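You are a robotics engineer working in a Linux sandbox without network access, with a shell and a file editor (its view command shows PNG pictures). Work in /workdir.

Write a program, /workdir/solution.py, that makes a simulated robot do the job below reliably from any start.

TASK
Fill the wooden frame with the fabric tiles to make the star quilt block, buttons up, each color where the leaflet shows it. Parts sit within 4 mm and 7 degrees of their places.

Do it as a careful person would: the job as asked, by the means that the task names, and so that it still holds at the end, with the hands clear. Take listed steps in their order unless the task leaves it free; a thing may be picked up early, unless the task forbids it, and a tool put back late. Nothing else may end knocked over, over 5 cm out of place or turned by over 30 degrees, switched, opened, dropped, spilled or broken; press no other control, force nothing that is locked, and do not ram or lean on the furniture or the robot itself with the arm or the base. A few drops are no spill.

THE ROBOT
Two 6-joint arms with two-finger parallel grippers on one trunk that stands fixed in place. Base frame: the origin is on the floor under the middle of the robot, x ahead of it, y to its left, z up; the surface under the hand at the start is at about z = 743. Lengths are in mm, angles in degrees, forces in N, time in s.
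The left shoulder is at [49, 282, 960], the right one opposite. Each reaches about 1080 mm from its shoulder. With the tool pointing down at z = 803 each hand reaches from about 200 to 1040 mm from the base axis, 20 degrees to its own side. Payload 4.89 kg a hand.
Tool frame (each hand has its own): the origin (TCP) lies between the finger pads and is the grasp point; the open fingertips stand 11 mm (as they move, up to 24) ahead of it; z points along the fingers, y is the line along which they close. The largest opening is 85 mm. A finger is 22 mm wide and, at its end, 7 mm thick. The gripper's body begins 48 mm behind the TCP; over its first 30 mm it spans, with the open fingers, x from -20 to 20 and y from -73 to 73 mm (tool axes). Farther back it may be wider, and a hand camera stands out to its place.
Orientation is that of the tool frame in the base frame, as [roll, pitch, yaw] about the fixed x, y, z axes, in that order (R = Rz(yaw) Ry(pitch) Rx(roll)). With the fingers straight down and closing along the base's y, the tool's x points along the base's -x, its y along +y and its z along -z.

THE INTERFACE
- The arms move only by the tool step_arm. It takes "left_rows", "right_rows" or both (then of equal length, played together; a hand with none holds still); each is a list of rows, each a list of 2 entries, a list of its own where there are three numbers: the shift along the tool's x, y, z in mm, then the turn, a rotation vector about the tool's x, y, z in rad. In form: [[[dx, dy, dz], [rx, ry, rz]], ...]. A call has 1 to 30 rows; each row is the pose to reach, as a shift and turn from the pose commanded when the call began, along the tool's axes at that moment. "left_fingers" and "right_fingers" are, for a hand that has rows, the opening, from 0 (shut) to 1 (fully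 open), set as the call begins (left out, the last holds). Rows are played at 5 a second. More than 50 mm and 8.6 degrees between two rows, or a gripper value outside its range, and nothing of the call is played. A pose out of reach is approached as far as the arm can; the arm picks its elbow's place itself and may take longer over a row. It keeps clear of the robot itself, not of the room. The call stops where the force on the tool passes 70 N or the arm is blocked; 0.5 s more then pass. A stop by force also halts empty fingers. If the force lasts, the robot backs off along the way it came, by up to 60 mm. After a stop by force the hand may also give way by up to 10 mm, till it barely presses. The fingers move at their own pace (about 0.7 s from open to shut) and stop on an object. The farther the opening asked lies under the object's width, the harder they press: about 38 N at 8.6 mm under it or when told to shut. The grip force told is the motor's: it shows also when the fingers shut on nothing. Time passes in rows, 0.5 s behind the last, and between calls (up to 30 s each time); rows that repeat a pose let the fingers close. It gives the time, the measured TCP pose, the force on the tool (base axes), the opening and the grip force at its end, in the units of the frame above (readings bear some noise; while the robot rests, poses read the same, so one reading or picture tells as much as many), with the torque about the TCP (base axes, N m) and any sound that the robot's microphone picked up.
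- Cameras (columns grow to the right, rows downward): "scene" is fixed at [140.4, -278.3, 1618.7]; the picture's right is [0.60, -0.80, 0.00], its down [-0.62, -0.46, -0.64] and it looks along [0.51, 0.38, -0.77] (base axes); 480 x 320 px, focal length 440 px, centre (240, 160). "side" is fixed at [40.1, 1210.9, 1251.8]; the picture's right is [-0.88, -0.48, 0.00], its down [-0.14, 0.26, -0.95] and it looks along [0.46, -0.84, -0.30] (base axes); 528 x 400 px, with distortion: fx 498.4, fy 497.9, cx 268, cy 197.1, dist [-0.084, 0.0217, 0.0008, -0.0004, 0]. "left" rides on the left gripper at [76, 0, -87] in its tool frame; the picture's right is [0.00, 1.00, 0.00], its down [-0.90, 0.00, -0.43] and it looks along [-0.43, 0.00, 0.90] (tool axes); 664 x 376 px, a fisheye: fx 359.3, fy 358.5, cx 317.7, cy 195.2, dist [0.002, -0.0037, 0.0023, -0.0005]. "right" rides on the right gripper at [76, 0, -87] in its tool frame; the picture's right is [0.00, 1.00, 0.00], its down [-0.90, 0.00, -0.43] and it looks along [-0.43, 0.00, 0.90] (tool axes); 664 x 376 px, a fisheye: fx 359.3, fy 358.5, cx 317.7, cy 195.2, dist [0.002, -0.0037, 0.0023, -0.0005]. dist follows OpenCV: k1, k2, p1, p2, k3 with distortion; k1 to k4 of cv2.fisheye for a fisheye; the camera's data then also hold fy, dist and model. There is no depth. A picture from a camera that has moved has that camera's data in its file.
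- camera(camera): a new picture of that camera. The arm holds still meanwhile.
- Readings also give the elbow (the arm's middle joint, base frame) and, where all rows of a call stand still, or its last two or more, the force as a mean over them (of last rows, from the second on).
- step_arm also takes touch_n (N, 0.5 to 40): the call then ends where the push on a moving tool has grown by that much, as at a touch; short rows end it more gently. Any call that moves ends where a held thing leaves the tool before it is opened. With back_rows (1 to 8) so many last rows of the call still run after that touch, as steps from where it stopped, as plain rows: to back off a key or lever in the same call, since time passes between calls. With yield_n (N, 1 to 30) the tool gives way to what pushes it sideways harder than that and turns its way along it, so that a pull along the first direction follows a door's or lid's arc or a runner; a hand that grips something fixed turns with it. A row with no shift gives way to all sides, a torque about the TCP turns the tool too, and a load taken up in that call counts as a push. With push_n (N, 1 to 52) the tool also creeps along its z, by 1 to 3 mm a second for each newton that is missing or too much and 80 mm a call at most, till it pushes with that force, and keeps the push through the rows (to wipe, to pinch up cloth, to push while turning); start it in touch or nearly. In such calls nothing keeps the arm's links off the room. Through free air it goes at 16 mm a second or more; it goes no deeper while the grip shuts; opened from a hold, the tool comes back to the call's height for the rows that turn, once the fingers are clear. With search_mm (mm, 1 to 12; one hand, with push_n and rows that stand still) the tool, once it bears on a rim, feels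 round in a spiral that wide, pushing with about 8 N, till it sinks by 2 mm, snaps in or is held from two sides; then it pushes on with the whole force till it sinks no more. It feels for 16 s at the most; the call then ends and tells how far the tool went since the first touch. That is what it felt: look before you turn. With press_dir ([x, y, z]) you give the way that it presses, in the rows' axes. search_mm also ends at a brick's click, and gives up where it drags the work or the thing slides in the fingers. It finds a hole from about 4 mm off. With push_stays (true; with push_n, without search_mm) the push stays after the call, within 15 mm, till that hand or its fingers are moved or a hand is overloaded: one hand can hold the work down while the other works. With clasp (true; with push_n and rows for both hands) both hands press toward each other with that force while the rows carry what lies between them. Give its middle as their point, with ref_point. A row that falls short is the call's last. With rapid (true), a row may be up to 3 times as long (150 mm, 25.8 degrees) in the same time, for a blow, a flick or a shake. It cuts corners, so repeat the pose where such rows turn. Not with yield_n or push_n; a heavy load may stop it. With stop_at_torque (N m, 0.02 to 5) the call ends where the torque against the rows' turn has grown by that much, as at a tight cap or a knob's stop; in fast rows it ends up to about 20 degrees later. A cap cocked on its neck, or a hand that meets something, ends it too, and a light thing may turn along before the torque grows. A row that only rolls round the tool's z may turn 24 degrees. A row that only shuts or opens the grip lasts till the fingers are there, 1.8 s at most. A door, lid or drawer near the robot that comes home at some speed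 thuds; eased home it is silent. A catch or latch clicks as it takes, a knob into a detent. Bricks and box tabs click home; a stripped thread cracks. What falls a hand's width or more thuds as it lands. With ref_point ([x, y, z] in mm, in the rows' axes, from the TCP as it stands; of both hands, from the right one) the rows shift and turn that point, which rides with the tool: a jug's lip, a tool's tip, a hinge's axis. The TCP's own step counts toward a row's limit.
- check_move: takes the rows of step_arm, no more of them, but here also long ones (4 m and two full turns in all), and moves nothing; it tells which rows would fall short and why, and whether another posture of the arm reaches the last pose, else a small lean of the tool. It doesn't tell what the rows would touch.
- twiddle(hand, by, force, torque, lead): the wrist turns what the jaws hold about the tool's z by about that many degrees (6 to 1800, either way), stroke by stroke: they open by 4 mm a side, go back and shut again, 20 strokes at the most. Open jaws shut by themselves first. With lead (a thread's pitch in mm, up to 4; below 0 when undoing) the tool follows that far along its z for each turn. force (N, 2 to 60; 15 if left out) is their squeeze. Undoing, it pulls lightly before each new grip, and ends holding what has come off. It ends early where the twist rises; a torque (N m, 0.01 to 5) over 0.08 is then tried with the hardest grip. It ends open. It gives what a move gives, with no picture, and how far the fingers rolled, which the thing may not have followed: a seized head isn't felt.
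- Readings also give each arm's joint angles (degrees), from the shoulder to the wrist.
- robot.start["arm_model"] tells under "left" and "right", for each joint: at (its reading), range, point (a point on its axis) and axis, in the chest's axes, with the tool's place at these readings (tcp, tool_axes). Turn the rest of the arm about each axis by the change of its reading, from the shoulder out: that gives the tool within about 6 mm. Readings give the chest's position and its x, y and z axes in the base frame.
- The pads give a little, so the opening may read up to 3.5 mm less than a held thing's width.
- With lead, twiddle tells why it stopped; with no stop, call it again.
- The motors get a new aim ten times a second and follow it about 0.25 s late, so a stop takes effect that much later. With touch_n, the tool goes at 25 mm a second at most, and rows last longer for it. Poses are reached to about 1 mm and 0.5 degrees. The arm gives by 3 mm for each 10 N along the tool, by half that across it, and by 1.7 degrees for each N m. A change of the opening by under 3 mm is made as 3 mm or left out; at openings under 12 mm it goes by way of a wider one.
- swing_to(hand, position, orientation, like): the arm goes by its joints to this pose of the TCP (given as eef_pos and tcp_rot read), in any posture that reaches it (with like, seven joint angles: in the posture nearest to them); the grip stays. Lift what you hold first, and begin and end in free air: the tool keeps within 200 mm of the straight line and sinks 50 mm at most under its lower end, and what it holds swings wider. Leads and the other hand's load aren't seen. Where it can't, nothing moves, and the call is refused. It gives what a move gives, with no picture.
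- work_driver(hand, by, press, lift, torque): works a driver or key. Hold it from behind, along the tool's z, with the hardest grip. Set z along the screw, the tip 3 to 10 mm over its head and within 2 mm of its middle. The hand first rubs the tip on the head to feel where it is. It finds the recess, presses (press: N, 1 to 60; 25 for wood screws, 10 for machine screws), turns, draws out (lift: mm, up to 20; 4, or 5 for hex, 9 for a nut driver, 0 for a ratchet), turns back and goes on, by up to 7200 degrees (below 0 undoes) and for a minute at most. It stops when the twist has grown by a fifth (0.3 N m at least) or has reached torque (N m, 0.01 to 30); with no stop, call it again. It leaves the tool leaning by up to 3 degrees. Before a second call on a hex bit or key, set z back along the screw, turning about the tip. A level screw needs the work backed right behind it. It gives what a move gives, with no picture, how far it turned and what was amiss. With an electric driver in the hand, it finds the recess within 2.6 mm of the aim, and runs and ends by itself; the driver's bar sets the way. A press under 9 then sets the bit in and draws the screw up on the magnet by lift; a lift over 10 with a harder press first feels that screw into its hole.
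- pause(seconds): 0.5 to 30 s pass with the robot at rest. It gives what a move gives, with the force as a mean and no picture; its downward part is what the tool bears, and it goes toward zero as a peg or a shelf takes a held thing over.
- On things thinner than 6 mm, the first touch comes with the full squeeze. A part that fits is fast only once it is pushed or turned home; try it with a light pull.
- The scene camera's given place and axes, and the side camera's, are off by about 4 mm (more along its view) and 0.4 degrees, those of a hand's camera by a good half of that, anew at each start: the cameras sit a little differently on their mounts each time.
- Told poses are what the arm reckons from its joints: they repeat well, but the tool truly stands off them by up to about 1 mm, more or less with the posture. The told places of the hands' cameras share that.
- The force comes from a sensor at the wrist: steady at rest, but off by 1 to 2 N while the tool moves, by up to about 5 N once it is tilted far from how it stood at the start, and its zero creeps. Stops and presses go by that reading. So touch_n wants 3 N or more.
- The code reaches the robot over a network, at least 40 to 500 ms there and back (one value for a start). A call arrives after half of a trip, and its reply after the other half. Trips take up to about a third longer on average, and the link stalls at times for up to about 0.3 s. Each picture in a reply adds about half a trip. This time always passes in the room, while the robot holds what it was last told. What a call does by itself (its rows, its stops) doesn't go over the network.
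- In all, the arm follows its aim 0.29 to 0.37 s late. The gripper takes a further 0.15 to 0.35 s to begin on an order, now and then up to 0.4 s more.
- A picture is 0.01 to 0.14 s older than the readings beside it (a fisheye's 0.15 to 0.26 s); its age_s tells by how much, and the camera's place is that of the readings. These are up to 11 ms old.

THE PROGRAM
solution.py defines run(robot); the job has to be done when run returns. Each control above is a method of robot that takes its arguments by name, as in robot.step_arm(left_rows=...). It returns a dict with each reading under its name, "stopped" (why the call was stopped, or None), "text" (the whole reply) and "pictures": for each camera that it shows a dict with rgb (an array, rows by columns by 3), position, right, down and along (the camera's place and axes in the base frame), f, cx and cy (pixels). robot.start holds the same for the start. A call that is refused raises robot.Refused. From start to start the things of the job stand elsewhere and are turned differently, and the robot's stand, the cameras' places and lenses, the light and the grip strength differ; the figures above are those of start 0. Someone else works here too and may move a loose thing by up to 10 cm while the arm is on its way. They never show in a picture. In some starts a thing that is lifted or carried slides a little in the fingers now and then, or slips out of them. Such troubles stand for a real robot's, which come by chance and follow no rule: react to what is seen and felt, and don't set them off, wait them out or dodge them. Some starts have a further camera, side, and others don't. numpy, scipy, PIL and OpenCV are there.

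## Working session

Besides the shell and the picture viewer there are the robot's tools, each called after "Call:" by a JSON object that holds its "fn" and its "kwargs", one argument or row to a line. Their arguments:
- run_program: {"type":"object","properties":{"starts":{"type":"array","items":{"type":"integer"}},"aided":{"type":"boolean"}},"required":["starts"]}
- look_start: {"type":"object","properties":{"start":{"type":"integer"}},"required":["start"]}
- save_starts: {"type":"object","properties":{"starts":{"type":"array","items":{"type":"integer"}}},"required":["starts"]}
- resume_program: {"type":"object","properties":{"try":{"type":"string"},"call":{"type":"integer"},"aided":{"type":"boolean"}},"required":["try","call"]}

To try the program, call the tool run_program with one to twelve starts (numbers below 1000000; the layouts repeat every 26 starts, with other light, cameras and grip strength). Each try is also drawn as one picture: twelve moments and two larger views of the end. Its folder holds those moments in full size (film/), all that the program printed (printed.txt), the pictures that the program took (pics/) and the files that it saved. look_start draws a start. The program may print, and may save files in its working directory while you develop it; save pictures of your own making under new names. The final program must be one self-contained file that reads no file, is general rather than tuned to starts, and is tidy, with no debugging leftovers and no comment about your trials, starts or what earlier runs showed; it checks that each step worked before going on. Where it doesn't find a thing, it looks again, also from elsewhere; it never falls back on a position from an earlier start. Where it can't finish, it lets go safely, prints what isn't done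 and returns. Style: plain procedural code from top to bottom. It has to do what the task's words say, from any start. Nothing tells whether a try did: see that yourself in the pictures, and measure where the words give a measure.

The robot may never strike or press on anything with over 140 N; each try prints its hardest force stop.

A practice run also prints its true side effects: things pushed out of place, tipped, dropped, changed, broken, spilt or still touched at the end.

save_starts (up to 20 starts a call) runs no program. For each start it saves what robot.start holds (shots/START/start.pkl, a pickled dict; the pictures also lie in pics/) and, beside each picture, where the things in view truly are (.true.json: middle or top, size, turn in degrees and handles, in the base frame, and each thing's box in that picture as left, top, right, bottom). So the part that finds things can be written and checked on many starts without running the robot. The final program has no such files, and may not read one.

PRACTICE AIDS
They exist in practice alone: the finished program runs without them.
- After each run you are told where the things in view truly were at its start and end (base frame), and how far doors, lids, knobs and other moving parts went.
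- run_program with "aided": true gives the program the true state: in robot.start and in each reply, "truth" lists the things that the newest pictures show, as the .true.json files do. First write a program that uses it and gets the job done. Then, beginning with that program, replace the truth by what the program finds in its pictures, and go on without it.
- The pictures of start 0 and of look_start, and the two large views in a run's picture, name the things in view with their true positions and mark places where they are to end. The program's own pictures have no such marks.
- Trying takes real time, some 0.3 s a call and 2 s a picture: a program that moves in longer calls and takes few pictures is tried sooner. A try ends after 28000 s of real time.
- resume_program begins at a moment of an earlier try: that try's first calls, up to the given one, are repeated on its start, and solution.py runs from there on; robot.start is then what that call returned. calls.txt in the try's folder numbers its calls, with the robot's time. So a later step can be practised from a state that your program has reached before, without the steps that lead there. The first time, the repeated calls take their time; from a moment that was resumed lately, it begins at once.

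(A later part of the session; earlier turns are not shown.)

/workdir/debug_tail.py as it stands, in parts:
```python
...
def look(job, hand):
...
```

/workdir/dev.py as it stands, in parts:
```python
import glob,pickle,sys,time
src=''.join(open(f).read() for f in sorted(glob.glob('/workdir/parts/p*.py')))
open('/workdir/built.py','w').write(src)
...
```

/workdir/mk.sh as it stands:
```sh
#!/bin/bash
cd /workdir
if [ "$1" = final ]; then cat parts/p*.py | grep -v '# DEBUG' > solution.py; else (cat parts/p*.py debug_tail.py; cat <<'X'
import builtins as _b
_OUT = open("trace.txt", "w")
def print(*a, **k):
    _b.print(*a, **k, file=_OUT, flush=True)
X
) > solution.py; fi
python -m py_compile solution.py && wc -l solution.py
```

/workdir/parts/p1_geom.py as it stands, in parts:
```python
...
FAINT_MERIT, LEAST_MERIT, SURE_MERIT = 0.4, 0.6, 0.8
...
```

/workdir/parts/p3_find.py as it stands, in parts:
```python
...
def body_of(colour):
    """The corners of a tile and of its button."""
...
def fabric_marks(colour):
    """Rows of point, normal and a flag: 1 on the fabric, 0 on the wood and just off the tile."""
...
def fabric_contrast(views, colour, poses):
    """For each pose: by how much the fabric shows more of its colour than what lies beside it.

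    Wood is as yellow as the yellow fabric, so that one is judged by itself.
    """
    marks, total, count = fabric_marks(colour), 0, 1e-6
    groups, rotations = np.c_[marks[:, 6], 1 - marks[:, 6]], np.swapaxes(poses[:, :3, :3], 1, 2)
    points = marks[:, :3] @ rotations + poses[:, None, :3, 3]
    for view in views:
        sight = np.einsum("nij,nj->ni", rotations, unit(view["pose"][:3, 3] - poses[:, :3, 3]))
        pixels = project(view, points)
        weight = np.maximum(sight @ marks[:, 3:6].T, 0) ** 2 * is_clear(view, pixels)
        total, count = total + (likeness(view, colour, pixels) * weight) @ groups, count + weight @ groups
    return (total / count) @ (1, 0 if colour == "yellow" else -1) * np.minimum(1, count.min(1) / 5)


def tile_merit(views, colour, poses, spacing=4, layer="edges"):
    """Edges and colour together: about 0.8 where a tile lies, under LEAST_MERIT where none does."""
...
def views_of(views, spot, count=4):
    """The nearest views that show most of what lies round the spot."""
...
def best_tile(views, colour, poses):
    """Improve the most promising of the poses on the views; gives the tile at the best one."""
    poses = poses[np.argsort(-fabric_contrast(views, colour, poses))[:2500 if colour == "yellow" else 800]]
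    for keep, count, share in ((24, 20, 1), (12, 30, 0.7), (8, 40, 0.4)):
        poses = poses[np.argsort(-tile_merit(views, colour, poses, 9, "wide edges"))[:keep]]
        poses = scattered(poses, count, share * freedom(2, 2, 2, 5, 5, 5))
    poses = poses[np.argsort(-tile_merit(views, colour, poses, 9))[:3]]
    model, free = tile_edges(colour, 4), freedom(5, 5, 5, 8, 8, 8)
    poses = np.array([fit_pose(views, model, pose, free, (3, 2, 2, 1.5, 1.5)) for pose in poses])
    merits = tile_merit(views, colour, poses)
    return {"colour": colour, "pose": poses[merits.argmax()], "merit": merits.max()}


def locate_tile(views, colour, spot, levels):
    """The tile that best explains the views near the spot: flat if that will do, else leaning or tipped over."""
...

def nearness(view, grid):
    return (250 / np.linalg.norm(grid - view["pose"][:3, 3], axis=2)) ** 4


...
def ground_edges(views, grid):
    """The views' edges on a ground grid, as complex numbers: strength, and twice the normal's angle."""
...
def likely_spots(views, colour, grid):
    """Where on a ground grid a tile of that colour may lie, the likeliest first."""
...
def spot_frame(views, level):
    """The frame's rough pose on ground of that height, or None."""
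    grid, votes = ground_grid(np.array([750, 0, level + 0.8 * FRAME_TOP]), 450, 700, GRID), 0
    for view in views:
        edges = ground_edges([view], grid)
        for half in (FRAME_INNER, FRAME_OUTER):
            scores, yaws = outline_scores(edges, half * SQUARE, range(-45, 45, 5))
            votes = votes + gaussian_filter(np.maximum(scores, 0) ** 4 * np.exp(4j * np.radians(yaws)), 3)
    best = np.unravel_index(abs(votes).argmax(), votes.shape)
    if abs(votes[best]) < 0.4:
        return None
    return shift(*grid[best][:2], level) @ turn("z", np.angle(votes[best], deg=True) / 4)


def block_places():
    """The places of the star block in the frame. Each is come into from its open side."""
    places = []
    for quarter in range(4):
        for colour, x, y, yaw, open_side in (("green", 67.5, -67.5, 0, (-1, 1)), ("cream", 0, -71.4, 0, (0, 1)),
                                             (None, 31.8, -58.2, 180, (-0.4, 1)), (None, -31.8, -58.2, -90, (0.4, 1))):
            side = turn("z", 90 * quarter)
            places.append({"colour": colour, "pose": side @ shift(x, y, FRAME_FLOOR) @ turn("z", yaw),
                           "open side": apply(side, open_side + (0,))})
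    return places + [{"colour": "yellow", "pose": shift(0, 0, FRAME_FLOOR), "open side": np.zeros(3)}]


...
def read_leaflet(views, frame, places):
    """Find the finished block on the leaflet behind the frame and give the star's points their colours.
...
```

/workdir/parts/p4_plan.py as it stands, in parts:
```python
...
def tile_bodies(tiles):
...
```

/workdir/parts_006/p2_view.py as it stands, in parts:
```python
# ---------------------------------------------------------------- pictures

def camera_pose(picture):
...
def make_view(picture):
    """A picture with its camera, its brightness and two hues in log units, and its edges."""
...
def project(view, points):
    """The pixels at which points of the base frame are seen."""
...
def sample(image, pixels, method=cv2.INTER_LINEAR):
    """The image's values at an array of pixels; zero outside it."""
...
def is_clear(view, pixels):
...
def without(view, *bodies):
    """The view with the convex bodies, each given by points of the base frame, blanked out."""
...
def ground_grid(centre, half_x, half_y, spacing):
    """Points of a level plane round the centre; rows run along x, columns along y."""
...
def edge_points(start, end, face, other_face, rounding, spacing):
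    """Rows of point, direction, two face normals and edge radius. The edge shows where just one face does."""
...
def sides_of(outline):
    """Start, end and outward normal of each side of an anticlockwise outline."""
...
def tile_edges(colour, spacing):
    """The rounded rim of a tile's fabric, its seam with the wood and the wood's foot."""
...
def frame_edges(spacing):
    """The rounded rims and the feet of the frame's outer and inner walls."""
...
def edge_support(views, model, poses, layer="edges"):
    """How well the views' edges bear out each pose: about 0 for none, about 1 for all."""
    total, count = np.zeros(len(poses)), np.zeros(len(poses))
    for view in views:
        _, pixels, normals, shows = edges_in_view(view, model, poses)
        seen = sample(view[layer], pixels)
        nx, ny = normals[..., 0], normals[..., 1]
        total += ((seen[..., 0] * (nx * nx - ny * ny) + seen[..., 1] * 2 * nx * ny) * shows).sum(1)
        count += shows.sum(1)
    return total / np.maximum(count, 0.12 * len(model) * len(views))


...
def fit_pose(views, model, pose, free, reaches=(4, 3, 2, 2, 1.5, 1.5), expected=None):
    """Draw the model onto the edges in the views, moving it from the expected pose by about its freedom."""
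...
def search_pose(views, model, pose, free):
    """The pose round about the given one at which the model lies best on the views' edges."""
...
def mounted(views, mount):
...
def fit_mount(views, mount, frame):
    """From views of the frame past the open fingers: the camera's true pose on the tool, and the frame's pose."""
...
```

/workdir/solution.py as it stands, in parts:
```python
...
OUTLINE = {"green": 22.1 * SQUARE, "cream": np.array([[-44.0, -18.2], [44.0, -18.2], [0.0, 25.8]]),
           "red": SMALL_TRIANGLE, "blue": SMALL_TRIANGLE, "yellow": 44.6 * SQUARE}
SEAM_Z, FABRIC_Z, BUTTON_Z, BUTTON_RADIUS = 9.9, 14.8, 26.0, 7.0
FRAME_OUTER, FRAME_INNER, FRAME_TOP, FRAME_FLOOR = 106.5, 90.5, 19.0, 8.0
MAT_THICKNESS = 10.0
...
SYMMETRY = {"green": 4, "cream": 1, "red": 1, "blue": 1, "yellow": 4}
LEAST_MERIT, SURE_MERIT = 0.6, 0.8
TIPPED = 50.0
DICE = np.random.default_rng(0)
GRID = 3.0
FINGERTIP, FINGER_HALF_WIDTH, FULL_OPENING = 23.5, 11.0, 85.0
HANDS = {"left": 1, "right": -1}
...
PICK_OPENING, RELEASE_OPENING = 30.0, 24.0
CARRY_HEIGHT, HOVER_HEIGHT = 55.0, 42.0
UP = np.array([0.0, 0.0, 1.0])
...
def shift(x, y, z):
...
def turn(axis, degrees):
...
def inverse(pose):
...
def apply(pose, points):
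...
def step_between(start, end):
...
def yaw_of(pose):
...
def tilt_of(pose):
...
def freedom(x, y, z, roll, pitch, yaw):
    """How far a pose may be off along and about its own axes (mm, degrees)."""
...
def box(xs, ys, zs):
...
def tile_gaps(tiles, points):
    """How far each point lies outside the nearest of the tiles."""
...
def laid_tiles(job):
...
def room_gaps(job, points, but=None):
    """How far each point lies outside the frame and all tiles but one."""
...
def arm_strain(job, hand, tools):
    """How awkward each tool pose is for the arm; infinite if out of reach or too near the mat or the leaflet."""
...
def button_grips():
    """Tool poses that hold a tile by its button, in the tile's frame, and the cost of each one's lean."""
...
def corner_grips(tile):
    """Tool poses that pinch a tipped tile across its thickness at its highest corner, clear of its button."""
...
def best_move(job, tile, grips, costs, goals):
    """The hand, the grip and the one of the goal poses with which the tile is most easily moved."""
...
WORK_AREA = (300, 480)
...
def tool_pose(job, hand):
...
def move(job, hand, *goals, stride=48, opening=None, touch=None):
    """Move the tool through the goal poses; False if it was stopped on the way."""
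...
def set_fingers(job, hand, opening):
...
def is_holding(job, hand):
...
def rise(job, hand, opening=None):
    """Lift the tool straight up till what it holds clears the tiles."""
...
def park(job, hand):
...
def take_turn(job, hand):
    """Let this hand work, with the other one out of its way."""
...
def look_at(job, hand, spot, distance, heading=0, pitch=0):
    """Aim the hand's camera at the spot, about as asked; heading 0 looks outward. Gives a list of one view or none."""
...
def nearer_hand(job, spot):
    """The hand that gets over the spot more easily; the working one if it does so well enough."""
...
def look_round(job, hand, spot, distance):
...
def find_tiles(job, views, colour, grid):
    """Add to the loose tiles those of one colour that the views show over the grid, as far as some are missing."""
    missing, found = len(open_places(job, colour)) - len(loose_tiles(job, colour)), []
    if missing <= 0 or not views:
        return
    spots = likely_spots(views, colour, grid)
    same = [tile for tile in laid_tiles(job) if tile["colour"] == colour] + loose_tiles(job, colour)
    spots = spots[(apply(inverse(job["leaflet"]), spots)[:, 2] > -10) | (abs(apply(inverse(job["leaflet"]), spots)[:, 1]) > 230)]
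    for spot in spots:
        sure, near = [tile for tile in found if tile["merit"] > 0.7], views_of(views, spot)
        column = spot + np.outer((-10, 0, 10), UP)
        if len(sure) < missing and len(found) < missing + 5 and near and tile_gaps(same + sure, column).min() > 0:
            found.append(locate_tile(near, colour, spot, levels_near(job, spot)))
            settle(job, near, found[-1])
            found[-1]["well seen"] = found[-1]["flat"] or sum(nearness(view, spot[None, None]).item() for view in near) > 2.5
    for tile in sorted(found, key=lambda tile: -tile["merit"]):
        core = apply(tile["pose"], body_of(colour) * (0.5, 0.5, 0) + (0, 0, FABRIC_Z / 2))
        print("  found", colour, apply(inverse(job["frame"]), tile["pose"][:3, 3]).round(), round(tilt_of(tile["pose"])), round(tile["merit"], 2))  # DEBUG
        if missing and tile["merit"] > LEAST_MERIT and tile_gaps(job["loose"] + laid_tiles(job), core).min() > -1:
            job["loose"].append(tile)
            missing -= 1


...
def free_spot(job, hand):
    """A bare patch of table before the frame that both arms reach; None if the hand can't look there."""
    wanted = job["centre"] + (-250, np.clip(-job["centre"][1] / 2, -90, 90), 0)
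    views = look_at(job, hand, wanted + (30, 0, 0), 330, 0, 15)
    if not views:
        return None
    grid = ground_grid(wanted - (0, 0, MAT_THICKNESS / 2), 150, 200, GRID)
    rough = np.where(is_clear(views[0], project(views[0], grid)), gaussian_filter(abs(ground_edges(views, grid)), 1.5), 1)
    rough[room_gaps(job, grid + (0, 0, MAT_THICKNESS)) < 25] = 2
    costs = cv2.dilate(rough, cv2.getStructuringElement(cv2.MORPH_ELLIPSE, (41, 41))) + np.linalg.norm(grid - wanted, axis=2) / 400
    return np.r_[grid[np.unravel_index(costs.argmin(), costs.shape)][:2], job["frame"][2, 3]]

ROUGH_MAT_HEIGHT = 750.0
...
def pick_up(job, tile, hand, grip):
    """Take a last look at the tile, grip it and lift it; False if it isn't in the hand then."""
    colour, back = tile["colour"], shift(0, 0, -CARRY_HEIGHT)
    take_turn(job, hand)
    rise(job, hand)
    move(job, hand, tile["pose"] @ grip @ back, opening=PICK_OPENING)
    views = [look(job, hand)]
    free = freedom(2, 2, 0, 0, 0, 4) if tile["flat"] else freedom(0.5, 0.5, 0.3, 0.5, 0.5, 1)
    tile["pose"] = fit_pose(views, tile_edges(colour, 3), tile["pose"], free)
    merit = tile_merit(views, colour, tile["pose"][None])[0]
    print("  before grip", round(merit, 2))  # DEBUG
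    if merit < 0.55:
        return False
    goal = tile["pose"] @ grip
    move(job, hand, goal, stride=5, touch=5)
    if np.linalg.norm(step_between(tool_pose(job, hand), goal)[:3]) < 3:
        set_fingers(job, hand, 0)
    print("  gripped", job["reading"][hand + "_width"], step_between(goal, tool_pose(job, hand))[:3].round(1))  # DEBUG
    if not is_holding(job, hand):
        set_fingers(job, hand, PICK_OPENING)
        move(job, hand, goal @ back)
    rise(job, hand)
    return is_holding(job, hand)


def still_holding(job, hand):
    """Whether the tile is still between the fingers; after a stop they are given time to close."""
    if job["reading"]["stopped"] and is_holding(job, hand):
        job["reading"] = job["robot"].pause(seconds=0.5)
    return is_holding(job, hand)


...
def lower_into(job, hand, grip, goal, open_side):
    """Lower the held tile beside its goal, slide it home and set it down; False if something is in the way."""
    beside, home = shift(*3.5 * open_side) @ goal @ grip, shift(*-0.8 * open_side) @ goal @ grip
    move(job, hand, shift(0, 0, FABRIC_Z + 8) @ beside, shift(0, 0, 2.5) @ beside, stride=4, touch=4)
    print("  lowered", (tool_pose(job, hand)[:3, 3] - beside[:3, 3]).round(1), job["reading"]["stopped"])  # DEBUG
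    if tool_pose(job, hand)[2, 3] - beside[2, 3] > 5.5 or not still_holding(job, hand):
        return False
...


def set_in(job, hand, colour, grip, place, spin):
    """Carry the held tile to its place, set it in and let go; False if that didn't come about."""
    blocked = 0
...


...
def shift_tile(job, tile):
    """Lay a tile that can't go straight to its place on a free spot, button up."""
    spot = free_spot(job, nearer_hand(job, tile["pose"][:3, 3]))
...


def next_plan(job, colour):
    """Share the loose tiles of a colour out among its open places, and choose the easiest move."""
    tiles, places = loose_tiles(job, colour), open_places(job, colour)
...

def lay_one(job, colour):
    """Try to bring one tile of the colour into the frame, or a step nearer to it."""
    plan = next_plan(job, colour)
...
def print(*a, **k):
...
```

```bash
cd /workdir && cat > parts/p6_scene.py <<'E'

# ---------------------------------------------------------------- the frame and the leaflet in the scene

def frame_fit(views, frame):
    return edge_support(views, frame_edges(6), frame[None])[0]


def find_frame(job):
    """Get the frame's rough pose from the first pictures, or else from a sweep over the table."""
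    views = [make_view(picture) for picture in job["robot"].start["pictures"].values()]
    frame = spot_frame(views, ROUGH_MAT_HEIGHT)
    for x, y in ((750, 150), (750, -150), (550, -300), (550, 0), (550, 300), (800, 400), (800, -400), (750, 0)):
        if frame is not None:
            job["frame"], job["centre"] = frame, frame[:3, 3]
            if all(calibrate(job, hand) for hand in HANDS):
                job["centre"] = job["frame"][:3, 3]
                return True
        spot = np.array([x, y, ROUGH_MAT_HEIGHT])
        views = look_round(job, nearer_hand(job, spot), spot, 380)
        frame = spot_frame(views, ROUGH_MAT_HEIGHT)
    return False


def calibrate(job, hand):
    """Look at the frame from several sides to learn its pose, the camera's mounting and its grey."""
    for distance in (270, 310, 350):
        centre = apply(job["frame"], (0, 0, FRAME_TOP / 2))
        views = look_round(job, hand, centre, distance) + look_at(job, hand, centre, distance - 20, 0, -15)
        rough = spot_frame(views, job["frame"][2, 3])
        for _ in range(0 if rough is None else 3):
            job["frame"] = rough
            mount, frame = fit_mount(views, job["mount"][hand], rough)
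            fitted = mounted(views, mount)
            print("calibrate", hand, frame[:3, 3].round(1), round(yaw_of(frame), 2), round(frame_fit(fitted, frame), 2))  # DEBUG
            if frame_fit(fitted, frame) > 0.85:
                mat = apply(frame, box(range(-100, 101, 10), (-FRAME_OUTER - 12, FRAME_OUTER + 12), (0,)))
                shown = [(view, project(view, mat)) for view in fitted]
                tones = np.concatenate([sample(view["tone"], pixels)[is_clear(view, pixels)] for view, pixels in shown])
                job["frame"], job["level"][hand] = frame, frame[2, 3]
                job["mount"][hand], job["grey"][hand] = mount, np.median(tones, 0)
                return True
    return False


def follow_frame(job, hand, views, wide=False):
    """Fit the frame's pose anew to the hand's views; False if it isn't seen where it was, or anywhere if wide."""
    frame = spot_frame(views, job["level"][hand]) if wide else job["frame"].copy()
    if frame is None:
        return False
    frame[2, 3] = job["level"][hand]
    if wide:
        frame = search_pose(views, frame_edges(25), frame, freedom(4, 4, 0, 0, 0, 1.5))
        frame = frame @ turn("z", 90 * round((yaw_of(job["frame"]) - yaw_of(frame)) / 90))
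    views = [without(view, *tile_bodies(laid_tiles(dict(job, frame=frame)))) for view in views]
    frame = fit_pose(views, frame_edges(4), frame, freedom(1, 1, 0, 0, 0, 0.3))
    print("  frame", (step_between(job["frame"], frame)[[0, 1, 5]] * (1, 1, 57.3)).round(2), round(frame_fit(views, frame), 2))  # DEBUG
    if frame_fit(views, frame) < 0.65:
        return False
    job["frame"] = frame
    return True


def view_frame(job, hand):
    """Views of the whole frame, with its pose brought up to date; none if it isn't found."""
    for distance in (250, 340):
        views = look_round(job, hand, apply(job["frame"], (0, 0, FRAME_TOP)), distance)
        if views and (follow_frame(job, hand, views) or follow_frame(job, hand, views, True)):
            return views
    return []


def study_leaflet(job):
    views = []
    for across, heading in ((-110, 0), (-150, 25), (-60, -25), (60, 0), (150, 0), (-220, 0)):
        spot = apply(job["frame"], (FRAME_OUTER + 90, across, 60))
        views += look_at(job, nearer_hand(job, spot), spot, 300, heading, -25)
        job["leaflet"] = read_leaflet(views[-3:], job["frame"], job["places"]) if len(views) > 1 else None
        if job["leaflet"] is not None:
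            return True
    return False


# ---------------------------------------------------------------- the tiles in the scene

def open_places(job, colour):
    return [place for place in job["places"] if place["colour"] == colour and not place.get("filled")]


def loose_tiles(job, colour):
    return [tile for tile in job["loose"] if tile["colour"] == colour]


def forget(job, tile):
    job["loose"] = [other for other in job["loose"] if other is not tile]


def levels_near(job, spot):
    """The heights of what a tile may rest on there."""
    out = abs(apply(inverse(job["frame"]), spot)[:2]).max()
    levels = (FRAME_FLOOR, FRAME_FLOOR + FABRIC_Z) if out < FRAME_OUTER else (0, -MAT_THICKNESS)
    return job["frame"][2, 3] + np.array(levels)


def settle(job, views, tile):
    """Make a tile that lies nearly flat on known ground lie exactly so."""
    colour, pose = tile["colour"], tile["pose"]
    heights = apply(pose, [a for a, _, _ in sides_of(OUTLINE[colour])])[:, 2]
    tile["flat"] = False
    for level in levels_near(job, pose[:3, 3]):
        if abs(heights - level).max() < 5.5:
            flat = shift(*pose[:2, 3], level) @ turn("z", yaw_of(pose))
            flat = fit_pose(views, tile_edges(colour, 4), flat, freedom(3, 3, 0.2, 0, 0, 5))
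            if tile_merit(views, colour, flat[None])[0] > tile["merit"] - 0.09:
                tile.update(pose=flat, flat=True)
    tile["well seen"] = tile["flat"] or sum(nearness(view, pose[:3, 3]) for view in views) > 2.5


def overlap(tile, other):
    core = apply(tile["pose"], body_of(tile["colour"]) * (0.5, 0.5, 0) + (0, 0, FABRIC_Z / 2))
    return tile_gaps([other], core).min() < -1


def enlist(job, tile):
    """Add a tile to the loose ones, in place of fainter sightings at the same spot."""
    rivals = [other for other in job["loose"] + laid_tiles(job) if overlap(tile, other) or overlap(other, tile)]
    if all(other.get("merit", np.inf) < tile["merit"] for other in rivals):
        for other in rivals:
            forget(job, other)
        job["loose"].append(tile)


def find_tiles(job, views, colour, grid):
    """Enlist the missing tiles of one colour that the views show over the grid. Gives the doubtful spots."""
    missing, found = len(open_places(job, colour)) - len(loose_tiles(job, colour)), []
    if missing <= 0 or not views:
        return []
    known = [tile for tile in job["loose"] + laid_tiles(job) if tile["colour"] == colour]
    paper = [apply(job["leaflet"], corner + box((0, 100), (0, 100), (0,)))
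             for corner in box((15, 115, 215), range(-250, 250, 100), (0,))]
    views = [without(view, *paper, *tile_bodies(known)) for view in views]
    for spot in likely_spots(views, colour, grid):
        sure, near = [tile for tile in found if tile["merit"] > 0.7], views_of(views, spot)
        if len(sure) == missing or len(found) == missing + 5:
            break
        if len(near) > 1 and tile_gaps(known + sure, spot + np.outer((-10, 0, 10), UP)).min() > 0:
            found.append(locate_tile(near, colour, spot, levels_near(job, spot)))
            settle(job, near, found[-1])
    found.sort(key=lambda tile: -tile["merit"])
    for tile in found:
        print("  found", colour, apply(inverse(job["frame"]), tile["pose"][:3, 3]).round(), round(tilt_of(tile["pose"])), round(tile["merit"], 2))  # DEBUG
        if tile["merit"] > LEAST_MERIT and len(loose_tiles(job, colour)) < len(open_places(job, colour)):
            enlist(job, tile)
    return [tile["pose"][:3, 3] for tile in found if FAINT_MERIT < tile["merit"] <= LEAST_MERIT]


def survey(job):
    """Look over the whole work area, each time from somewhat other places, and list the loose tiles anew."""
    views, centre, variety = [], job["centre"], 50 if job["doubts"] else 20
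    for hand in sorted(HANDS, key=lambda hand: hand != job["working"]):
        for x, y in ((90, 150), (130, 290), (110, 400), (-40, 380), (-170, 350), (-170, 130), (-30, 150)):
            spot = centre + (x, HANDS[hand] * y, 0) + np.r_[DICE.uniform(-variety, variety, 2), 0]
            views += look_at(job, hand, spot, 290, DICE.uniform(-variety, variety), 10)
    job["loose"], grid = [], ground_grid(centre + (-40, 0, SEAM_Z), *WORK_AREA, GRID)
    job["doubts"] = {colour: find_tiles(job, views, colour, grid)[:3] for colour in OUTLINE}


def look_for(job, colour, spot, distances=(210, 290)):
    """Look for a missing tile round about a spot, from three sides: closely first, then more widely."""
    spot, count = np.r_[spot[:2], levels_near(job, spot).mean() + FABRIC_Z], len(loose_tiles(job, colour))
    for distance in distances:
        if len(loose_tiles(job, colour)) == count:
            views = look_round(job, nearer_hand(job, spot), spot, distance, 75)
            find_tiles(job, views, colour, ground_grid(spot, 0.75 * distance, 0.75 * distance, GRID))


def look_again(job, tile):
    forget(job, tile)
    look_for(job, tile["colour"], tile["pose"][:3, 3])


def seek(job, colour):
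    """Make sure of a loose tile of the colour: look closely at the doubtful spots, else survey again."""
    for attempt in range(4):
        if attempt and not loose_tiles(job, colour):
            survey(job)
        while job["doubts"][colour] and not loose_tiles(job, colour):
            look_for(job, colour, job["doubts"][colour].pop(0), (210,))
    return bool(loose_tiles(job, colour))


def sits_in_place(job, views, place):
    """Whether the views show a tile of the right colour lying in the place."""
    colour, pose = place["colour"], job["frame"] @ place["pose"]
    rim = np.array([row for a, b, _ in sides_of(OUTLINE[colour])
                    for row in edge_points(a + (FABRIC_Z - 1) * UP, b + (FABRIC_Z - 1) * UP, UP, 0 * UP, 0, 3)])
    seen = fit_pose(views, rim, pose, freedom(2, 2, 0, 0, 0, 3), (3, 3, 2, 2))
    off = inverse(pose) @ seen
    support, contrast = edge_support(views, rim, seen[None])[0], fabric_contrast(views, colour, seen[None])[0]
    print("  sits", colour, off[:2, 3].round(1), round(yaw_of(off), 1), round(support, 2), round(contrast, 2))  # DEBUG
    return support > 0.6 and contrast > 0.08 and np.linalg.norm(off[:2, 3]) < 3 and abs(yaw_of(off)) < 5

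E
cat > parts/p7_work.py <<'E'

# ---------------------------------------------------------------- handling the tiles

def pick_up(job, tile, hand, grip):
    """Take a last look at the tile, grip it and lift it. Gives the grip as it came about, or None."""
    colour, back = tile["colour"], shift(0, 0, -CARRY_HEIGHT)
    take_turn(job, hand)
    rise(job, hand)
    move(job, hand, tile["pose"] @ grip @ back, opening=PICK_OPENING)
    views = [look(job, hand)]
    free = freedom(2, 2, 0, 0, 0, 4) if tile["flat"] else freedom(0.5, 0.5, 0.3, 0.5, 0.5, 1)
    tile["pose"] = fit_pose(views, tile_edges(colour, 3), tile["pose"], free)
    print("  before grip", round(tile_merit(views, colour, tile["pose"][None])[0], 2))  # DEBUG
    if tile_merit(views, colour, tile["pose"][None])[0] < 0.5:
        return None
    goal = tile["pose"] @ grip
    move(job, hand, goal, stride=5, touch=5)
    if np.linalg.norm(step_between(goal, tool_pose(job, hand))[:3]) < 3:
        set_fingers(job, hand, 0)
    grip = grip @ shift(*step_between(goal, tool_pose(job, hand))[:3] * (1, 0, 1))
    print("  gripped", job["reading"][hand + "_width"], step_between(goal, tool_pose(job, hand))[:3].round(1))  # DEBUG
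    if not is_holding(job, hand):
        set_fingers(job, hand, PICK_OPENING)
        move(job, hand, goal @ back)
    rise(job, hand)
    return grip if still_holding(job, hand) else None


def still_holding(job, hand):
    """Whether the tile is still between the fingers; after a stop they are given time to close."""
    if job["reading"]["stopped"] and is_holding(job, hand):
        job["reading"] = job["robot"].pause(seconds=0.5)
    return is_holding(job, hand)


def grip_seen(view, colour, grip, most_slip):
    """The grip as the hand's camera shows it, spun or not; None if the tile has slipped too far in the fingers."""
    model, expected = tile_edges(colour, 2), view["tool"] @ inverse(grip)
    outline = model[model[:, 9:12].any(1)]
    spun = np.array([expected @ turn("z", yaw) for yaw in range(-44, 45, 2)])
    pose = spun[edge_support([view], outline, spun, "wide edges").argmax()]
    pose = fit_pose([view], outline, pose, freedom(1.5, 1.5, 0.1, 0.15, 0.15, 5), (8, 6, 4, 3, 2, 2, 2))
    support, slip = edge_support([view], outline, pose[None])[0], np.linalg.norm((pose - expected)[:3, 3])
    print("  held", (view["tool"][:3, :3].T @ (pose - expected)[:3, 3]).round(1), round(yaw_of(inverse(expected) @ pose), 1), round(support, 2))  # DEBUG
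    return inverse(pose) @ view["tool"] if support > 0.45 and slip < most_slip else None


def lower_into(job, hand, grip, goal, open_side):
    """Lower the held tile beside its goal, slide it home and set it down; False if something is in the way."""
    beside, home = shift(*3.5 * open_side) @ goal @ grip, shift(*-0.8 * open_side) @ goal @ grip
    move(job, hand, shift(0, 0, FABRIC_Z + 8) @ beside, shift(0, 0, 2.5) @ beside, stride=4, touch=4)
    height = tool_pose(job, hand)[2, 3] - beside[2, 3]
    print("  lowered", (tool_pose(job, hand)[:3, 3] - beside[:3, 3]).round(1), bool(job["reading"]["stopped"]))  # DEBUG
    if height > 5.5 or not still_holding(job, hand):
        return False
    if open_side.any():
        move(job, hand, shift(0, 0, height) @ home, stride=1.5, touch=4)
    print("  slid", (tool_pose(job, hand)[:3, 3] - home[:3, 3]).round(1), bool(job["reading"]["stopped"]))  # DEBUG
    if np.linalg.norm(tool_pose(job, hand)[:2, 3] - home[:2, 3]) > 2.5:
        return False
    move(job, hand, shift(0, 0, -6) @ tool_pose(job, hand), stride=1.3, touch=3)
    print("  down", (tool_pose(job, hand)[:3, 3] - home[:3, 3]).round(1), bool(job["reading"]["stopped"]), job["reading"][hand + "_force"])  # DEBUG
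    return tool_pose(job, hand)[2, 3] - home[2, 3] < 4


def set_in(job, hand, first_grip, place, spin):
    """Carry the held tile to its place, set it in and let go; False if that didn't come about."""
    colour, grip, blocked = place["colour"], first_grip, 0
    place["tries"] = place.get("tries", 0) + 1
    for _ in range(6):
        open_side = job["frame"][:3, :3] @ place["open side"]
        over = shift(*3.5 * open_side) @ job["frame"] @ place["pose"] @ spin @ grip
        rise(job, hand)
        if blocked > 2 or not still_holding(job, hand) or not np.isfinite(arm_strain(job, hand, over[None])[0]):
            return False
        move(job, hand, *(shift(0, 0, height - FRAME_FLOOR) @ over for height in (CARRY_HEIGHT, HOVER_HEIGHT)))
        if not still_holding(job, hand):
            return False
        view = look(job, hand)
        grip, former = grip_seen(view, colour, first_grip, 1.8 + 0.7 * place["tries"]), grip
        if grip is None:
            return False
        if not follow_frame(job, hand, [without(view, apply(view["tool"] @ inverse(grip), body_of(colour)))]):
            if not view_frame(job, hand):
                return False
        elif abs(yaw_of(grip @ inverse(former))) < 5:
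            goal = shift(*DICE.normal(0, 0.5 * blocked, 2), 0) @ job["frame"] @ place["pose"] @ spin
            if lower_into(job, hand, grip, goal, open_side * (blocked != 1)):
                set_fingers(job, hand, RELEASE_OPENING)
                rise(job, hand)
                return True
            blocked += 1
    return False


def set_down(job, hand, goal):
    """Lower the held tile at a tool pose, and let go once it rests on something."""
    rise(job, hand)
    move(job, hand, shift(0, 0, CARRY_HEIGHT + 10) @ goal, shift(0, 0, 25) @ goal)
    if still_holding(job, hand) and not move(job, hand, shift(0, 0, -MAT_THICKNESS - 8) @ goal, stride=3, touch=3):
        set_fingers(job, hand, RELEASE_OPENING - 2)
        move(job, hand, tool_pose(job, hand) @ shift(0, 0, -25), stride=4)
    rise(job, hand)


def fingertips(job, hand):
    return apply(tool_pose(job, hand), (0, 0, FINGERTIP))


def put_away(job, hand, tile, grip):
    """Put a tile that is still held down on a free spot, or else where it was, and see where it has come to lie."""
    spot = free_spot(job, hand) if is_holding(job, hand) else None
    if spot is not None and is_holding(job, hand):
        tools = np.array([shift(*spot) @ turn("z", yaw) @ grip for yaw in range(0, 360, 15)])
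        set_down(job, hand, tools[arm_strain(job, hand, tools).argmin()])
    if is_holding(job, hand):
        set_down(job, hand, tile["pose"] @ grip)
    look_for(job, tile["colour"], fingertips(job, hand))


def free_spot(job, hand):
    """A bare patch of table before the frame that both arms reach; None if the hand can't look there."""
    wanted = job["centre"] + (-250, np.clip(-job["centre"][1] / 2, -90, 90), 0)
    views = look_at(job, hand, wanted + (30, 0, 0), 330, 0, 15)
    if not views:
        return None
    grid = ground_grid(wanted - (0, 0, MAT_THICKNESS / 2), 150, 200, GRID)
    clutter = gaussian_filter(abs(ground_edges(views, grid)), 1.5)
    clutter[~is_clear(views[0], project(views[0], grid))] = 1
    clutter[room_gaps(job, grid + (0, 0, MAT_THICKNESS)) < 25] = 2
    costs = cv2.dilate(clutter, cv2.getStructuringElement(cv2.MORPH_ELLIPSE, (41, 41)))
    costs += np.linalg.norm(grid - wanted, axis=2) / 400
    return np.r_[grid[np.unravel_index(costs.argmin(), costs.shape)][:2], job["frame"][2, 3]]


def shift_tile(job, tile):
    """Lay a tile that can't go straight to its place on a free spot, button up."""
    spot = free_spot(job, nearer_hand(job, tile["pose"][:3, 3]))
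    (grips, costs), resting = button_grips(), np.eye(4)
    if tilt_of(tile["pose"]) > TIPPED:
        grips, costs = corner_grips(tile)
        resting = turn("y", -36) @ turn("z", -np.degrees(np.arctan2(tile["pose"][2, 1], tile["pose"][2, 0])))
        resting = shift(0, 0, -apply(resting, body_of(tile["colour"]))[:, 2].min()) @ resting
    goals = [] if spot is None else [shift(*spot) @ turn("z", yaw) @ resting for yaw in range(0, 360, 20)]
    plan = best_move(job, tile, grips, costs, goals)
    print("shift", tile["colour"], plan.get("hand"), round(plan["cost"], 1), spot)  # DEBUG
    grip = pick_up(job, tile, plan["hand"], plan["grip"]) if np.isfinite(plan["cost"]) else None
    if grip is None:
        look_again(job, tile)
        return
    forget(job, tile)
    set_down(job, plan["hand"], goals[plan["goal"]] @ grip)
    if is_holding(job, plan["hand"]):
        set_down(job, plan["hand"], tile["pose"] @ grip)
    look_for(job, tile["colour"], fingertips(job, plan["hand"]))


def next_plan(job, colour):
    """Share the loose tiles of a colour out among its open places, and choose the easiest move."""
    spins, grips = np.array([turn("z", 90 * quarter) for quarter in range(SYMMETRY[colour])]), button_grips()
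    plans = [[dict(best_move(job, tile, *grips, job["frame"] @ place["pose"] @ spins), tile=tile, place=place)
              for place in open_places(job, colour)] for tile in loose_tiles(job, colour)]
    pairs = linear_sum_assignment([[min(plan["cost"], 50) for plan in row] for row in plans])
    return min((plans[row][column] for row, column in zip(*pairs)),
               key=lambda plan: plan["cost"] + 5 * (plan.get("hand") != job["working"]))


def lay_one(job, colour):
    """Try to bring one tile of the colour into the frame, or a step nearer to it."""
    plan = next_plan(job, colour)
    tile, place, hand = plan["tile"], plan["place"], plan.get("hand")
    print("%.0f" % job["reading"]["clock"], colour, plan.get("hand"), round(plan["cost"], 1), apply(inverse(job["frame"]), tile["pose"][:3, 3]).round(), round(tilt_of(tile["pose"])), "to", place["pose"][:2, 3].round(), "lean", 180 - round(tilt_of(plan.get("grip", np.eye(4)))))  # DEBUG
    if tile["well seen"] and hand is None:
        shift_tile(job, tile)
        return
    grip = pick_up(job, tile, hand, plan["grip"]) if tile["well seen"] else None
    if grip is None:
        look_again(job, tile)
        return
    forget(job, tile)
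    laid = set_in(job, hand, grip, place, turn("z", 90 * plan["goal"]))
    place["filled"] = laid and (sits_in_place(job, [look(job, hand)], place)
                                or sits_in_place(job, view_frame(job, hand), place))
    if not place["filled"]:
        put_away(job, hand, tile, grip)


def inspect(job):
    """Look at the whole block and open again each place whose tile doesn't sit right."""
    views = view_frame(job, nearer_hand(job, job["frame"][:3, 3]))
    faulty = [place for place in job["places"] if place.get("filled") and not sits_in_place(job, views, place)]
    if faulty:
        views = view_frame(job, "left" if job["working"] == "right" else "right")
    for place in faulty:
        if views and not sits_in_place(job, views, place):
            place["filled"] = False
            look_for(job, place["colour"], (job["frame"] @ place["pose"])[:3, 3])


def lay_block(job):
    if not find_frame(job):
        print("The frame was not found.")
        return
    if not study_leaflet(job):
        print("The leaflet could not be read.")
        return
    survey(job)
    tipped_first(job)  # DEBUG
    for _ in range(3):
        for colour in OUTLINE:
            for _ in range(8 + 4 * len(open_places(job, colour))):
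                if not open_places(job, colour) or not seek(job, colour):
                    break
                lay_one(job, colour)
        inspect(job)
        if all(place.get("filled") for place in job["places"]):
            return


def run(robot):
    job = {"robot": robot, "reading": robot.start, "working": None, "grey": {}, "level": {}, "leaflet": None,
           "frame": shift(750, 0, ROUGH_MAT_HEIGHT), "centre": np.array([750, 0, ROUGH_MAT_HEIGHT]),
           "places": block_places(), "loose": [], "doubts": {}}
    job["mount"] = {hand: inverse(tool_pose(job, hand)) @ camera_pose(robot.start["pictures"][hand]) for hand in HANDS}
    try:
        lay_block(job)
    except robot.Refused as refusal:
        print("The robot refused a move:", refusal)
    hand = job["working"]
    if is_holding(job, hand):
        set_down(job, hand, shift(0, 0, job["frame"][2, 3] + BUTTON_Z - fingertips(job, hand)[2]) @ tool_pose(job, hand))
    park(job, hand)
    undone = [place["colour"] or "star point" for place in job["places"] if not place.get("filled")]
    print("Tiles not laid: " + ", ".join(undone) if undone else "The star block is laid.")
E
python - <<'E'
def sub(f,a,b,n=1):
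    s=open('/workdir/parts/'+f).read(); assert s.count(a)>=1,(f,a); open('/workdir/parts/'+f,'w').write(s.replace(a,b) if n==0 else s.replace(a,b,n))
sub('p3_find.py','''def nearness(view, grid):
    return (250 / np.linalg.norm(grid - view["pose"][:3, 3], axis=2)) ** 4''','''def nearness(view, points):
    return (250 / np.linalg.norm(points - view["pose"][:3, 3], axis=-1)) ** 4''')
sub('p3_find.py','''    grid, votes = ground_grid(np.array([750, 0, level + 0.8 * FRAME_TOP]), 450, 700, GRID), 0
''','''    grid = ground_grid(np.array([750, 0, level + 0.8 * FRAME_TOP]), 450, 700, GRID)
    votes = np.zeros(grid.shape[:2], complex)
''')
sub('p3_find.py','votes = votes + gaussian','votes += gaussian')
sub('p2_view.py','0.12 * len(model) * len(views))','0.12 * len(model) * max(len(views), 1))')
sub('p3_find.py','marks, total, count = fabric_marks(colour), 0, 1e-6','marks, total, count = fabric_marks(colour), 0, np.full((len(poses), 2), 1e-6)')
E
cat >> debug_tail.py <<'E'
class _Done(Exception): pass
def tipped_first(job):
    if not _TIPPED_ONLY: return
    for c in ("red", "blue"):
        while job["doubts"][c] and len(loose_tiles(job, c)) < 4:
            look_for(job, c, job["doubts"][c].pop(0), (210,))
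    for _ in range(4):
        ts = [t for t in job["loose"] if tilt_of(t["pose"]) > TIPPED]
        if not ts: break
        print("tipped", ts[0]["colour"], apply(inverse(job["frame"]), ts[0]["pose"][:3, 3]).round(), ts[0]["pose"][:3, 2].round(2), ts[0]["well seen"])
        (shift_tile if ts[0]["well seen"] else look_again)(job, ts[0])
    raise job["robot"].Refused("test over")
E
sed -i 's|^import builtins as _b|import builtins as _b|; s|(cat parts/p\*.py debug_tail.py; cat|(cat parts/p*.py debug_tail.py; echo "_TIPPED_ONLY = ${TIP:-0}"; cat|' mk.sh && TIP=1 ./mk.sh && python -m pyflakes solution.py 2>&1 | head
```

```text
1261 solution.py
python3.13: No module named pyflakes
```

Call:
{"fn": "run_program", "kwargs": {
  "starts": [54,55,58,69,75]
}}

```text
start 54: the program ran to its end; ended at 184 s after 79 calls; force stops 0; side effects: none; picture: runs/007_start54/film.png
truly, at the start (base frame, mm): block frame middle [870.0, 69.0, 753.0], turned -97.0 degrees; large square tile middle [998.0, 340.0, 757.0], turned -140.0 degrees; small square tile middle [989.0, 223.0, 757.0], turned -91.0 degrees; small square tile middle [842.0, 408.0, 757.0], turned -115.0 degrees; small square tile middle [773.0, -133.0, 757.0], turned 35.0 degrees; small square tile middle [824.0, -297.0, 757.0], turned -48.0 degrees; large triangle tile middle [688.0, 264.0, 747.0], turned 5.0 degrees; large triangle tile middle [706.0, 388.0, 747.0], turned -90.0 degrees; large triangle tile middle [950.0, -133.0, 757.0], turned -94.0 degrees; large triangle tile middle [656.0, -285.0, 747.0], turned 118.0 degrees; small triangle tile middle [923.0, 233.0, 757.0], turned -2.0 degrees; small triangle tile middle [683.0, -33.0, 747.0], turned -33.0 degrees; small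 triangle tile middle [925.0, -200.0, 757.0], turned 75.0 degrees; small triangle tile middle [625.0, -165.0, 747.0], turned 78.0 degrees; small triangle tile middle [866.0, 285.0, 757.0], turned -89.0 degrees; small triangle tile middle [886.0, -110.0, 757.0], turned -103.0 degrees
truly, at the end (base frame, mm): block frame middle [870.0, 69.0, 753.0], turned -97.0 degrees; large square tile middle [998.0, 340.0, 757.0], turned -140.0 degrees; small square tile middle [989.0, 223.0, 757.0], turned -91.0 degrees; small square tile middle [842.0, 408.0, 757.0], turned -115.0 degrees; small square tile middle [773.0, -133.0, 757.0], turned 35.0 degrees; small square tile middle [824.0, -297.0, 757.0], turned -48.0 degrees; large triangle tile middle [688.0, 264.0, 747.0], turned 5.0 degrees; large triangle tile middle [706.0, 388.0, 747.0], turned -90.0 degrees; large triangle tile middle [950.0, -133.0, 757.0], turned -94.0 degrees; large triangle tile middle [656.0, -285.0, 747.0], turned 118.0 degrees; small triangle tile middle [923.0, 233.0, 757.0], turned -2.0 degrees; small triangle tile middle [683.0, -33.0, 747.0], turned -33.0 degrees; small triangle tile middle [925.0, -200.0, 757.0], turned 75.0 degrees; small triangle tile middle [625.0, -165.0, 747.0], turned 78.0 degrees; small triangle tile middle [866.0, 285.0, 757.0], turned -89.0 degrees; small triangle tile middle [886.0, -110.0, 757.0], turned -103.0 degrees

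start 55: the program ran to its end; ended at 140 s after 79 calls; force stops 0; side effects: none; picture: runs/007_start55/film.png
truly, at the start (base frame, mm): block frame middle [752.0, -9.0, 763.0], turned -95.0 degrees; large square tile middle [928.0, 293.0, 766.0], turned -73.0 degrees; small square tile middle [896.0, 130.0, 767.0], turned -171.0 degrees; small square tile middle [603.0, 276.0, 757.0], turned 176.0 degrees; small square tile middle [638.0, -171.0, 767.0], turned -91.0 degrees; small square tile middle [708.0, -369.0, 767.0], turned -74.0 degrees; large triangle tile middle [667.0, 198.0, 767.0], turned 81.0 degrees; large triangle tile middle [692.0, 338.0, 767.0], turned 66.0 degrees; large triangle tile middle [840.0, -207.0, 767.0], turned -92.0 degrees; large triangle tile middle [614.0, -378.0, 767.0], turned -85.0 degrees; small triangle tile middle [799.0, 157.0, 767.0], turned 0.0 degrees; small triangle tile middle [572.0, -149.0, 762.0], turned 3.0 degrees; small triangle tile middle [895.0, -346.0, 744.0], turned -109.0 degrees; small triangle tile middle [537.0, -267.0, 757.0], turned 70.0 degrees; small triangle tile middle [740.0, 207.0, 767.0], turned -87.0 degrees; small triangle tile middle [775.0, -187.0, 767.0], turned -101.0 degrees
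truly, at the end (base frame, mm): block frame middle [752.0, -9.0, 763.0], turned -95.0 degrees; large square tile middle [928.0, 293.0, 766.0], turned -73.0 degrees; small square tile middle [896.0, 130.0, 767.0], turned -171.0 degrees; small square tile middle [603.0, 276.0, 757.0], turned 176.0 degrees; small square tile middle [638.0, -171.0, 767.0], turned -91.0 degrees; small square tile middle [708.0, -369.0, 767.0], turned -74.0 degrees; large triangle tile middle [667.0, 198.0, 767.0], turned 81.0 degrees; large triangle tile middle [692.0, 338.0, 767.0], turned 66.0 degrees; large triangle tile middle [840.0, -207.0, 767.0], turned -92.0 degrees; large triangle tile middle [614.0, -378.0, 767.0], turned -85.0 degrees; small triangle tile middle [799.0, 157.0, 767.0], turned 0.0 degrees; small triangle tile middle [572.0, -149.0, 762.0], turned 3.0 degrees; small triangle tile middle [519.0, -2.0, 757.0], turned -85.0 degrees; small triangle tile middle [537.0, -267.0, 757.0], turned 70.0 degrees; small triangle tile middle [740.0, 207.0, 767.0], turned -87.0 degrees; small triangle tile middle [775.0, -187.0, 767.0], turned -101.0 degrees

start 58: the program ran to its end; ended at 164 s after 81 calls; force stops 0; side effects: none; picture: runs/007_start58/film.png
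truly, at the start (base frame, mm): block frame middle [847.0, 139.0, 760.0], turned -96.0 degrees; large square tile middle [996.0, 482.0, 763.0], turned 170.0 degrees; small square tile middle [999.0, 327.0, 763.0], turned 150.0 degrees; small square tile middle [788.0, 495.0, 763.0], turned 131.0 degrees; small square tile middle [679.0, 38.0, 760.0], turned 177.0 degrees; small square tile middle [790.0, -194.0, 763.0], turned 90.0 degrees; large triangle tile middle [695.0, 352.0, 756.0], turned 17.0 degrees; large triangle tile middle [870.0, 462.0, 763.0], turned -120.0 degrees; large triangle tile middle [932.0, -61.0, 763.0], turned -93.0 degrees; large triangle tile middle [634.0, -190.0, 753.0], turned 42.0 degrees; small triangle tile middle [898.0, 305.0, 763.0], turned -1.0 degrees; small triangle tile middle [798.0, -27.0, 763.0], turned -104.0 degrees; small triangle tile middle [908.0, -128.0, 763.0], turned 76.0 degrees; small triangle tile middle [647.0, -53.0, 760.0], turned -171.0 degrees; small triangle tile middle [800.0, 320.0, 763.0], turned -46.0 degrees; small triangle tile middle [868.0, -39.0, 763.0], turned -102.0 degrees
truly, at the end (base frame, mm): block frame middle [847.0, 139.0, 760.0], turned -96.0 degrees; large square tile middle [996.0, 482.0, 763.0], turned 170.0 degrees; small square tile middle [999.0, 327.0, 763.0], turned 150.0 degrees; small square tile middle [788.0, 495.0, 763.0], turned 131.0 degrees; small square tile middle [679.0, 38.0, 760.0], turned 177.0 degrees; small square tile middle [790.0, -194.0, 763.0], turned 90.0 degrees; large triangle tile middle [695.0, 352.0, 756.0], turned 17.0 degrees; large triangle tile middle [870.0, 462.0, 763.0], turned -120.0 degrees; large triangle tile middle [932.0, -61.0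, 763.0], turned -93.0 degrees; large triangle tile middle [634.0, -190.0, 753.0], turned 42.0 degrees; small triangle tile middle [898.0, 305.0, 763.0], turned -1.0 degrees; small triangle tile middle [798.0, -27.0, 763.0], turned -104.0 degrees; small triangle tile middle [908.0, -128.0, 763.0], turned 76.0 degrees; small triangle tile middle [560.0, 38.0, 753.0], turned 81.0 degrees; small triangle tile middle [800.0, 320.0, 763.0], turned -46.0 degrees; small triangle tile middle [868.0, -39.0, 763.0], turned -102.0 degrees

start 69: the program ran to its end; ended at 157 s after 82 calls; force stops 0; side effects: none; picture: runs/007_start69/film.png
truly, at the start (base frame, mm): block frame middle [774.0, 148.0, 753.0], turned -96.0 degrees; large square tile middle [955.0, 414.0, 756.0], turned -29.0 degrees; small square tile middle [902.0, 284.0, 756.0], turned -52.0 degrees; small square tile middle [676.0, 422.0, 756.0], turned -71.0 degrees; small square tile middle [621.0, 8.0, 756.0], turned 36.0 degrees; small square tile middle [706.0, -187.0, 756.0], turned 118.0 degrees; large triangle tile middle [577.0, 335.0, 746.0], turned -91.0 degrees; large triangle tile middle [832.0, 510.0, 756.0], turned 178.0 degrees; large triangle tile middle [857.0, -53.0, 756.0], turned -93.0 degrees; large triangle tile middle [599.0, -83.0, 756.0], turned -131.0 degrees; small triangle tile middle [826.0, 313.0, 756.0], turned -1.0 degrees; small triangle tile middle [695.0, -5.0, 756.0], turned 124.0 degrees; small triangle tile middle [833.0, -120.0, 756.0], turned 76.0 degrees; small triangle tile middle [723.0, -91.0, 756.0], turned -16.0 degrees; small triangle tile middle [768.0, 364.0, 756.0], turned -88.0 degrees; small triangle tile middle [793.0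, -30.0, 756.0], turned -102.0 degrees
truly, at the end (base frame, mm): block frame middle [774.0, 148.0, 753.0], turned -96.0 degrees; large square tile middle [955.0, 414.0, 756.0], turned -29.0 degrees; small square tile middle [902.0, 284.0, 756.0], turned -52.0 degrees; small square tile middle [676.0, 422.0, 756.0], turned -71.0 degrees; small square tile middle [621.0, 8.0, 756.0], turned 36.0 degrees; small square tile middle [706.0, -187.0, 756.0], turned 118.0 degrees; large triangle tile middle [577.0, 335.0, 746.0], turned -91.0 degrees; large triangle tile middle [832.0, 510.0, 756.0], turned 178.0 degrees; large triangle tile middle [857.0, -53.0, 756.0], turned -93.0 degrees; large triangle tile middle [599.0, -83.0, 756.0], turned -131.0 degrees; small triangle tile middle [826.0, 313.0, 756.0], turned -1.0 degrees; small triangle tile middle [695.0, -5.0, 756.0], turned 124.0 degrees; small triangle tile middle [833.0, -120.0, 756.0], turned 76.0 degrees; small triangle tile middle [723.0, -91.0, 756.0], turned -16.0 degrees; small triangle tile middle [768.0, 364.0, 756.0], turned -88.0 degrees; small triangle tile middle [793.0, -30.0, 756.0], turned -102.0 degrees

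start 75: the program ran to its end; ended at 167 s after 88 calls; force stops 0; side effects: none; picture: runs/007_start75/film.png
truly, at the start (base frame, mm): block frame middle [808.0, 161.0, 751.0], turned -94.0 degrees; large square tile middle [899.0, 495.0, 755.0], turned -168.0 degrees; small square tile middle [924.0, 349.0, 755.0], turned -125.0 degrees; small square tile middle [694.0, 437.0, 755.0], turned -12.0 degrees; small square tile middle [596.0, -82.0, 745.0], turned -152.0 degrees; small square tile middle [775.0, -173.0, 755.0], turned 64.0 degrees; large triangle tile middle [603.0, 310.0, 745.0], turned -107.0 degrees; large triangle tile middle [801.0, 489.0, 755.0], turned 81.0 degrees; large triangle tile middle [897.0, -37.0, 755.0], turned -91.0 degrees; large triangle tile middle [617.0, 48.0, 745.0], turned 113.0 degrees; small triangle tile middle [855.0, 328.0, 755.0], turned 1.0 degrees; small triangle tile middle [717.0, -52.0, 755.0], turned 144.0 degrees; small triangle tile middle [875.0, -105.0, 755.0], turned 78.0 degrees; small triangle tile middle [598.0, -195.0, 745.0], turned 141.0 degrees; small triangle tile middle [795.0, 377.0, 755.0], turned -86.0 degrees; small triangle tile middle [833.0, -16.0, 755.0], turned -100.0 degrees
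truly, at the end (base frame, mm): block frame middle [808.0, 161.0, 751.0], turned -94.0 degrees; large square tile middle [899.0, 495.0, 755.0], turned -168.0 degrees; small square tile middle [924.0, 349.0, 755.0], turned -125.0 degrees; small square tile middle [694.0, 437.0, 755.0], turned -12.0 degrees; small square tile middle [596.0, -82.0, 745.0], turned -152.0 degrees; small square tile middle [775.0, -173.0, 755.0], turned 64.0 degrees; large triangle tile middle [603.0, 310.0, 745.0], turned -107.0 degrees; large triangle tile middle [801.0, 489.0, 755.0], turned 81.0 degrees; large triangle tile middle [897.0, -37.0, 755.0], turned -91.0 degrees; large triangle tile middle [617.0, 48.0, 745.0], turned 113.0 degrees; small triangle tile middle [855.0, 328.0, 755.0], turned 1.0 degrees; small triangle tile middle [717.0, -52.0, 755.0], turned 144.0 degrees; small triangle tile middle [875.0, -105.0, 755.0], turned 78.0 degrees; small triangle tile middle [598.0, -195.0, 745.0], turned 141.0 degrees; small triangle tile middle [795.0, 377.0, 755.0], turned -86.0 degrees; small triangle tile middle [833.0, -16.0, 755.0], turned -100.0 degrees
```

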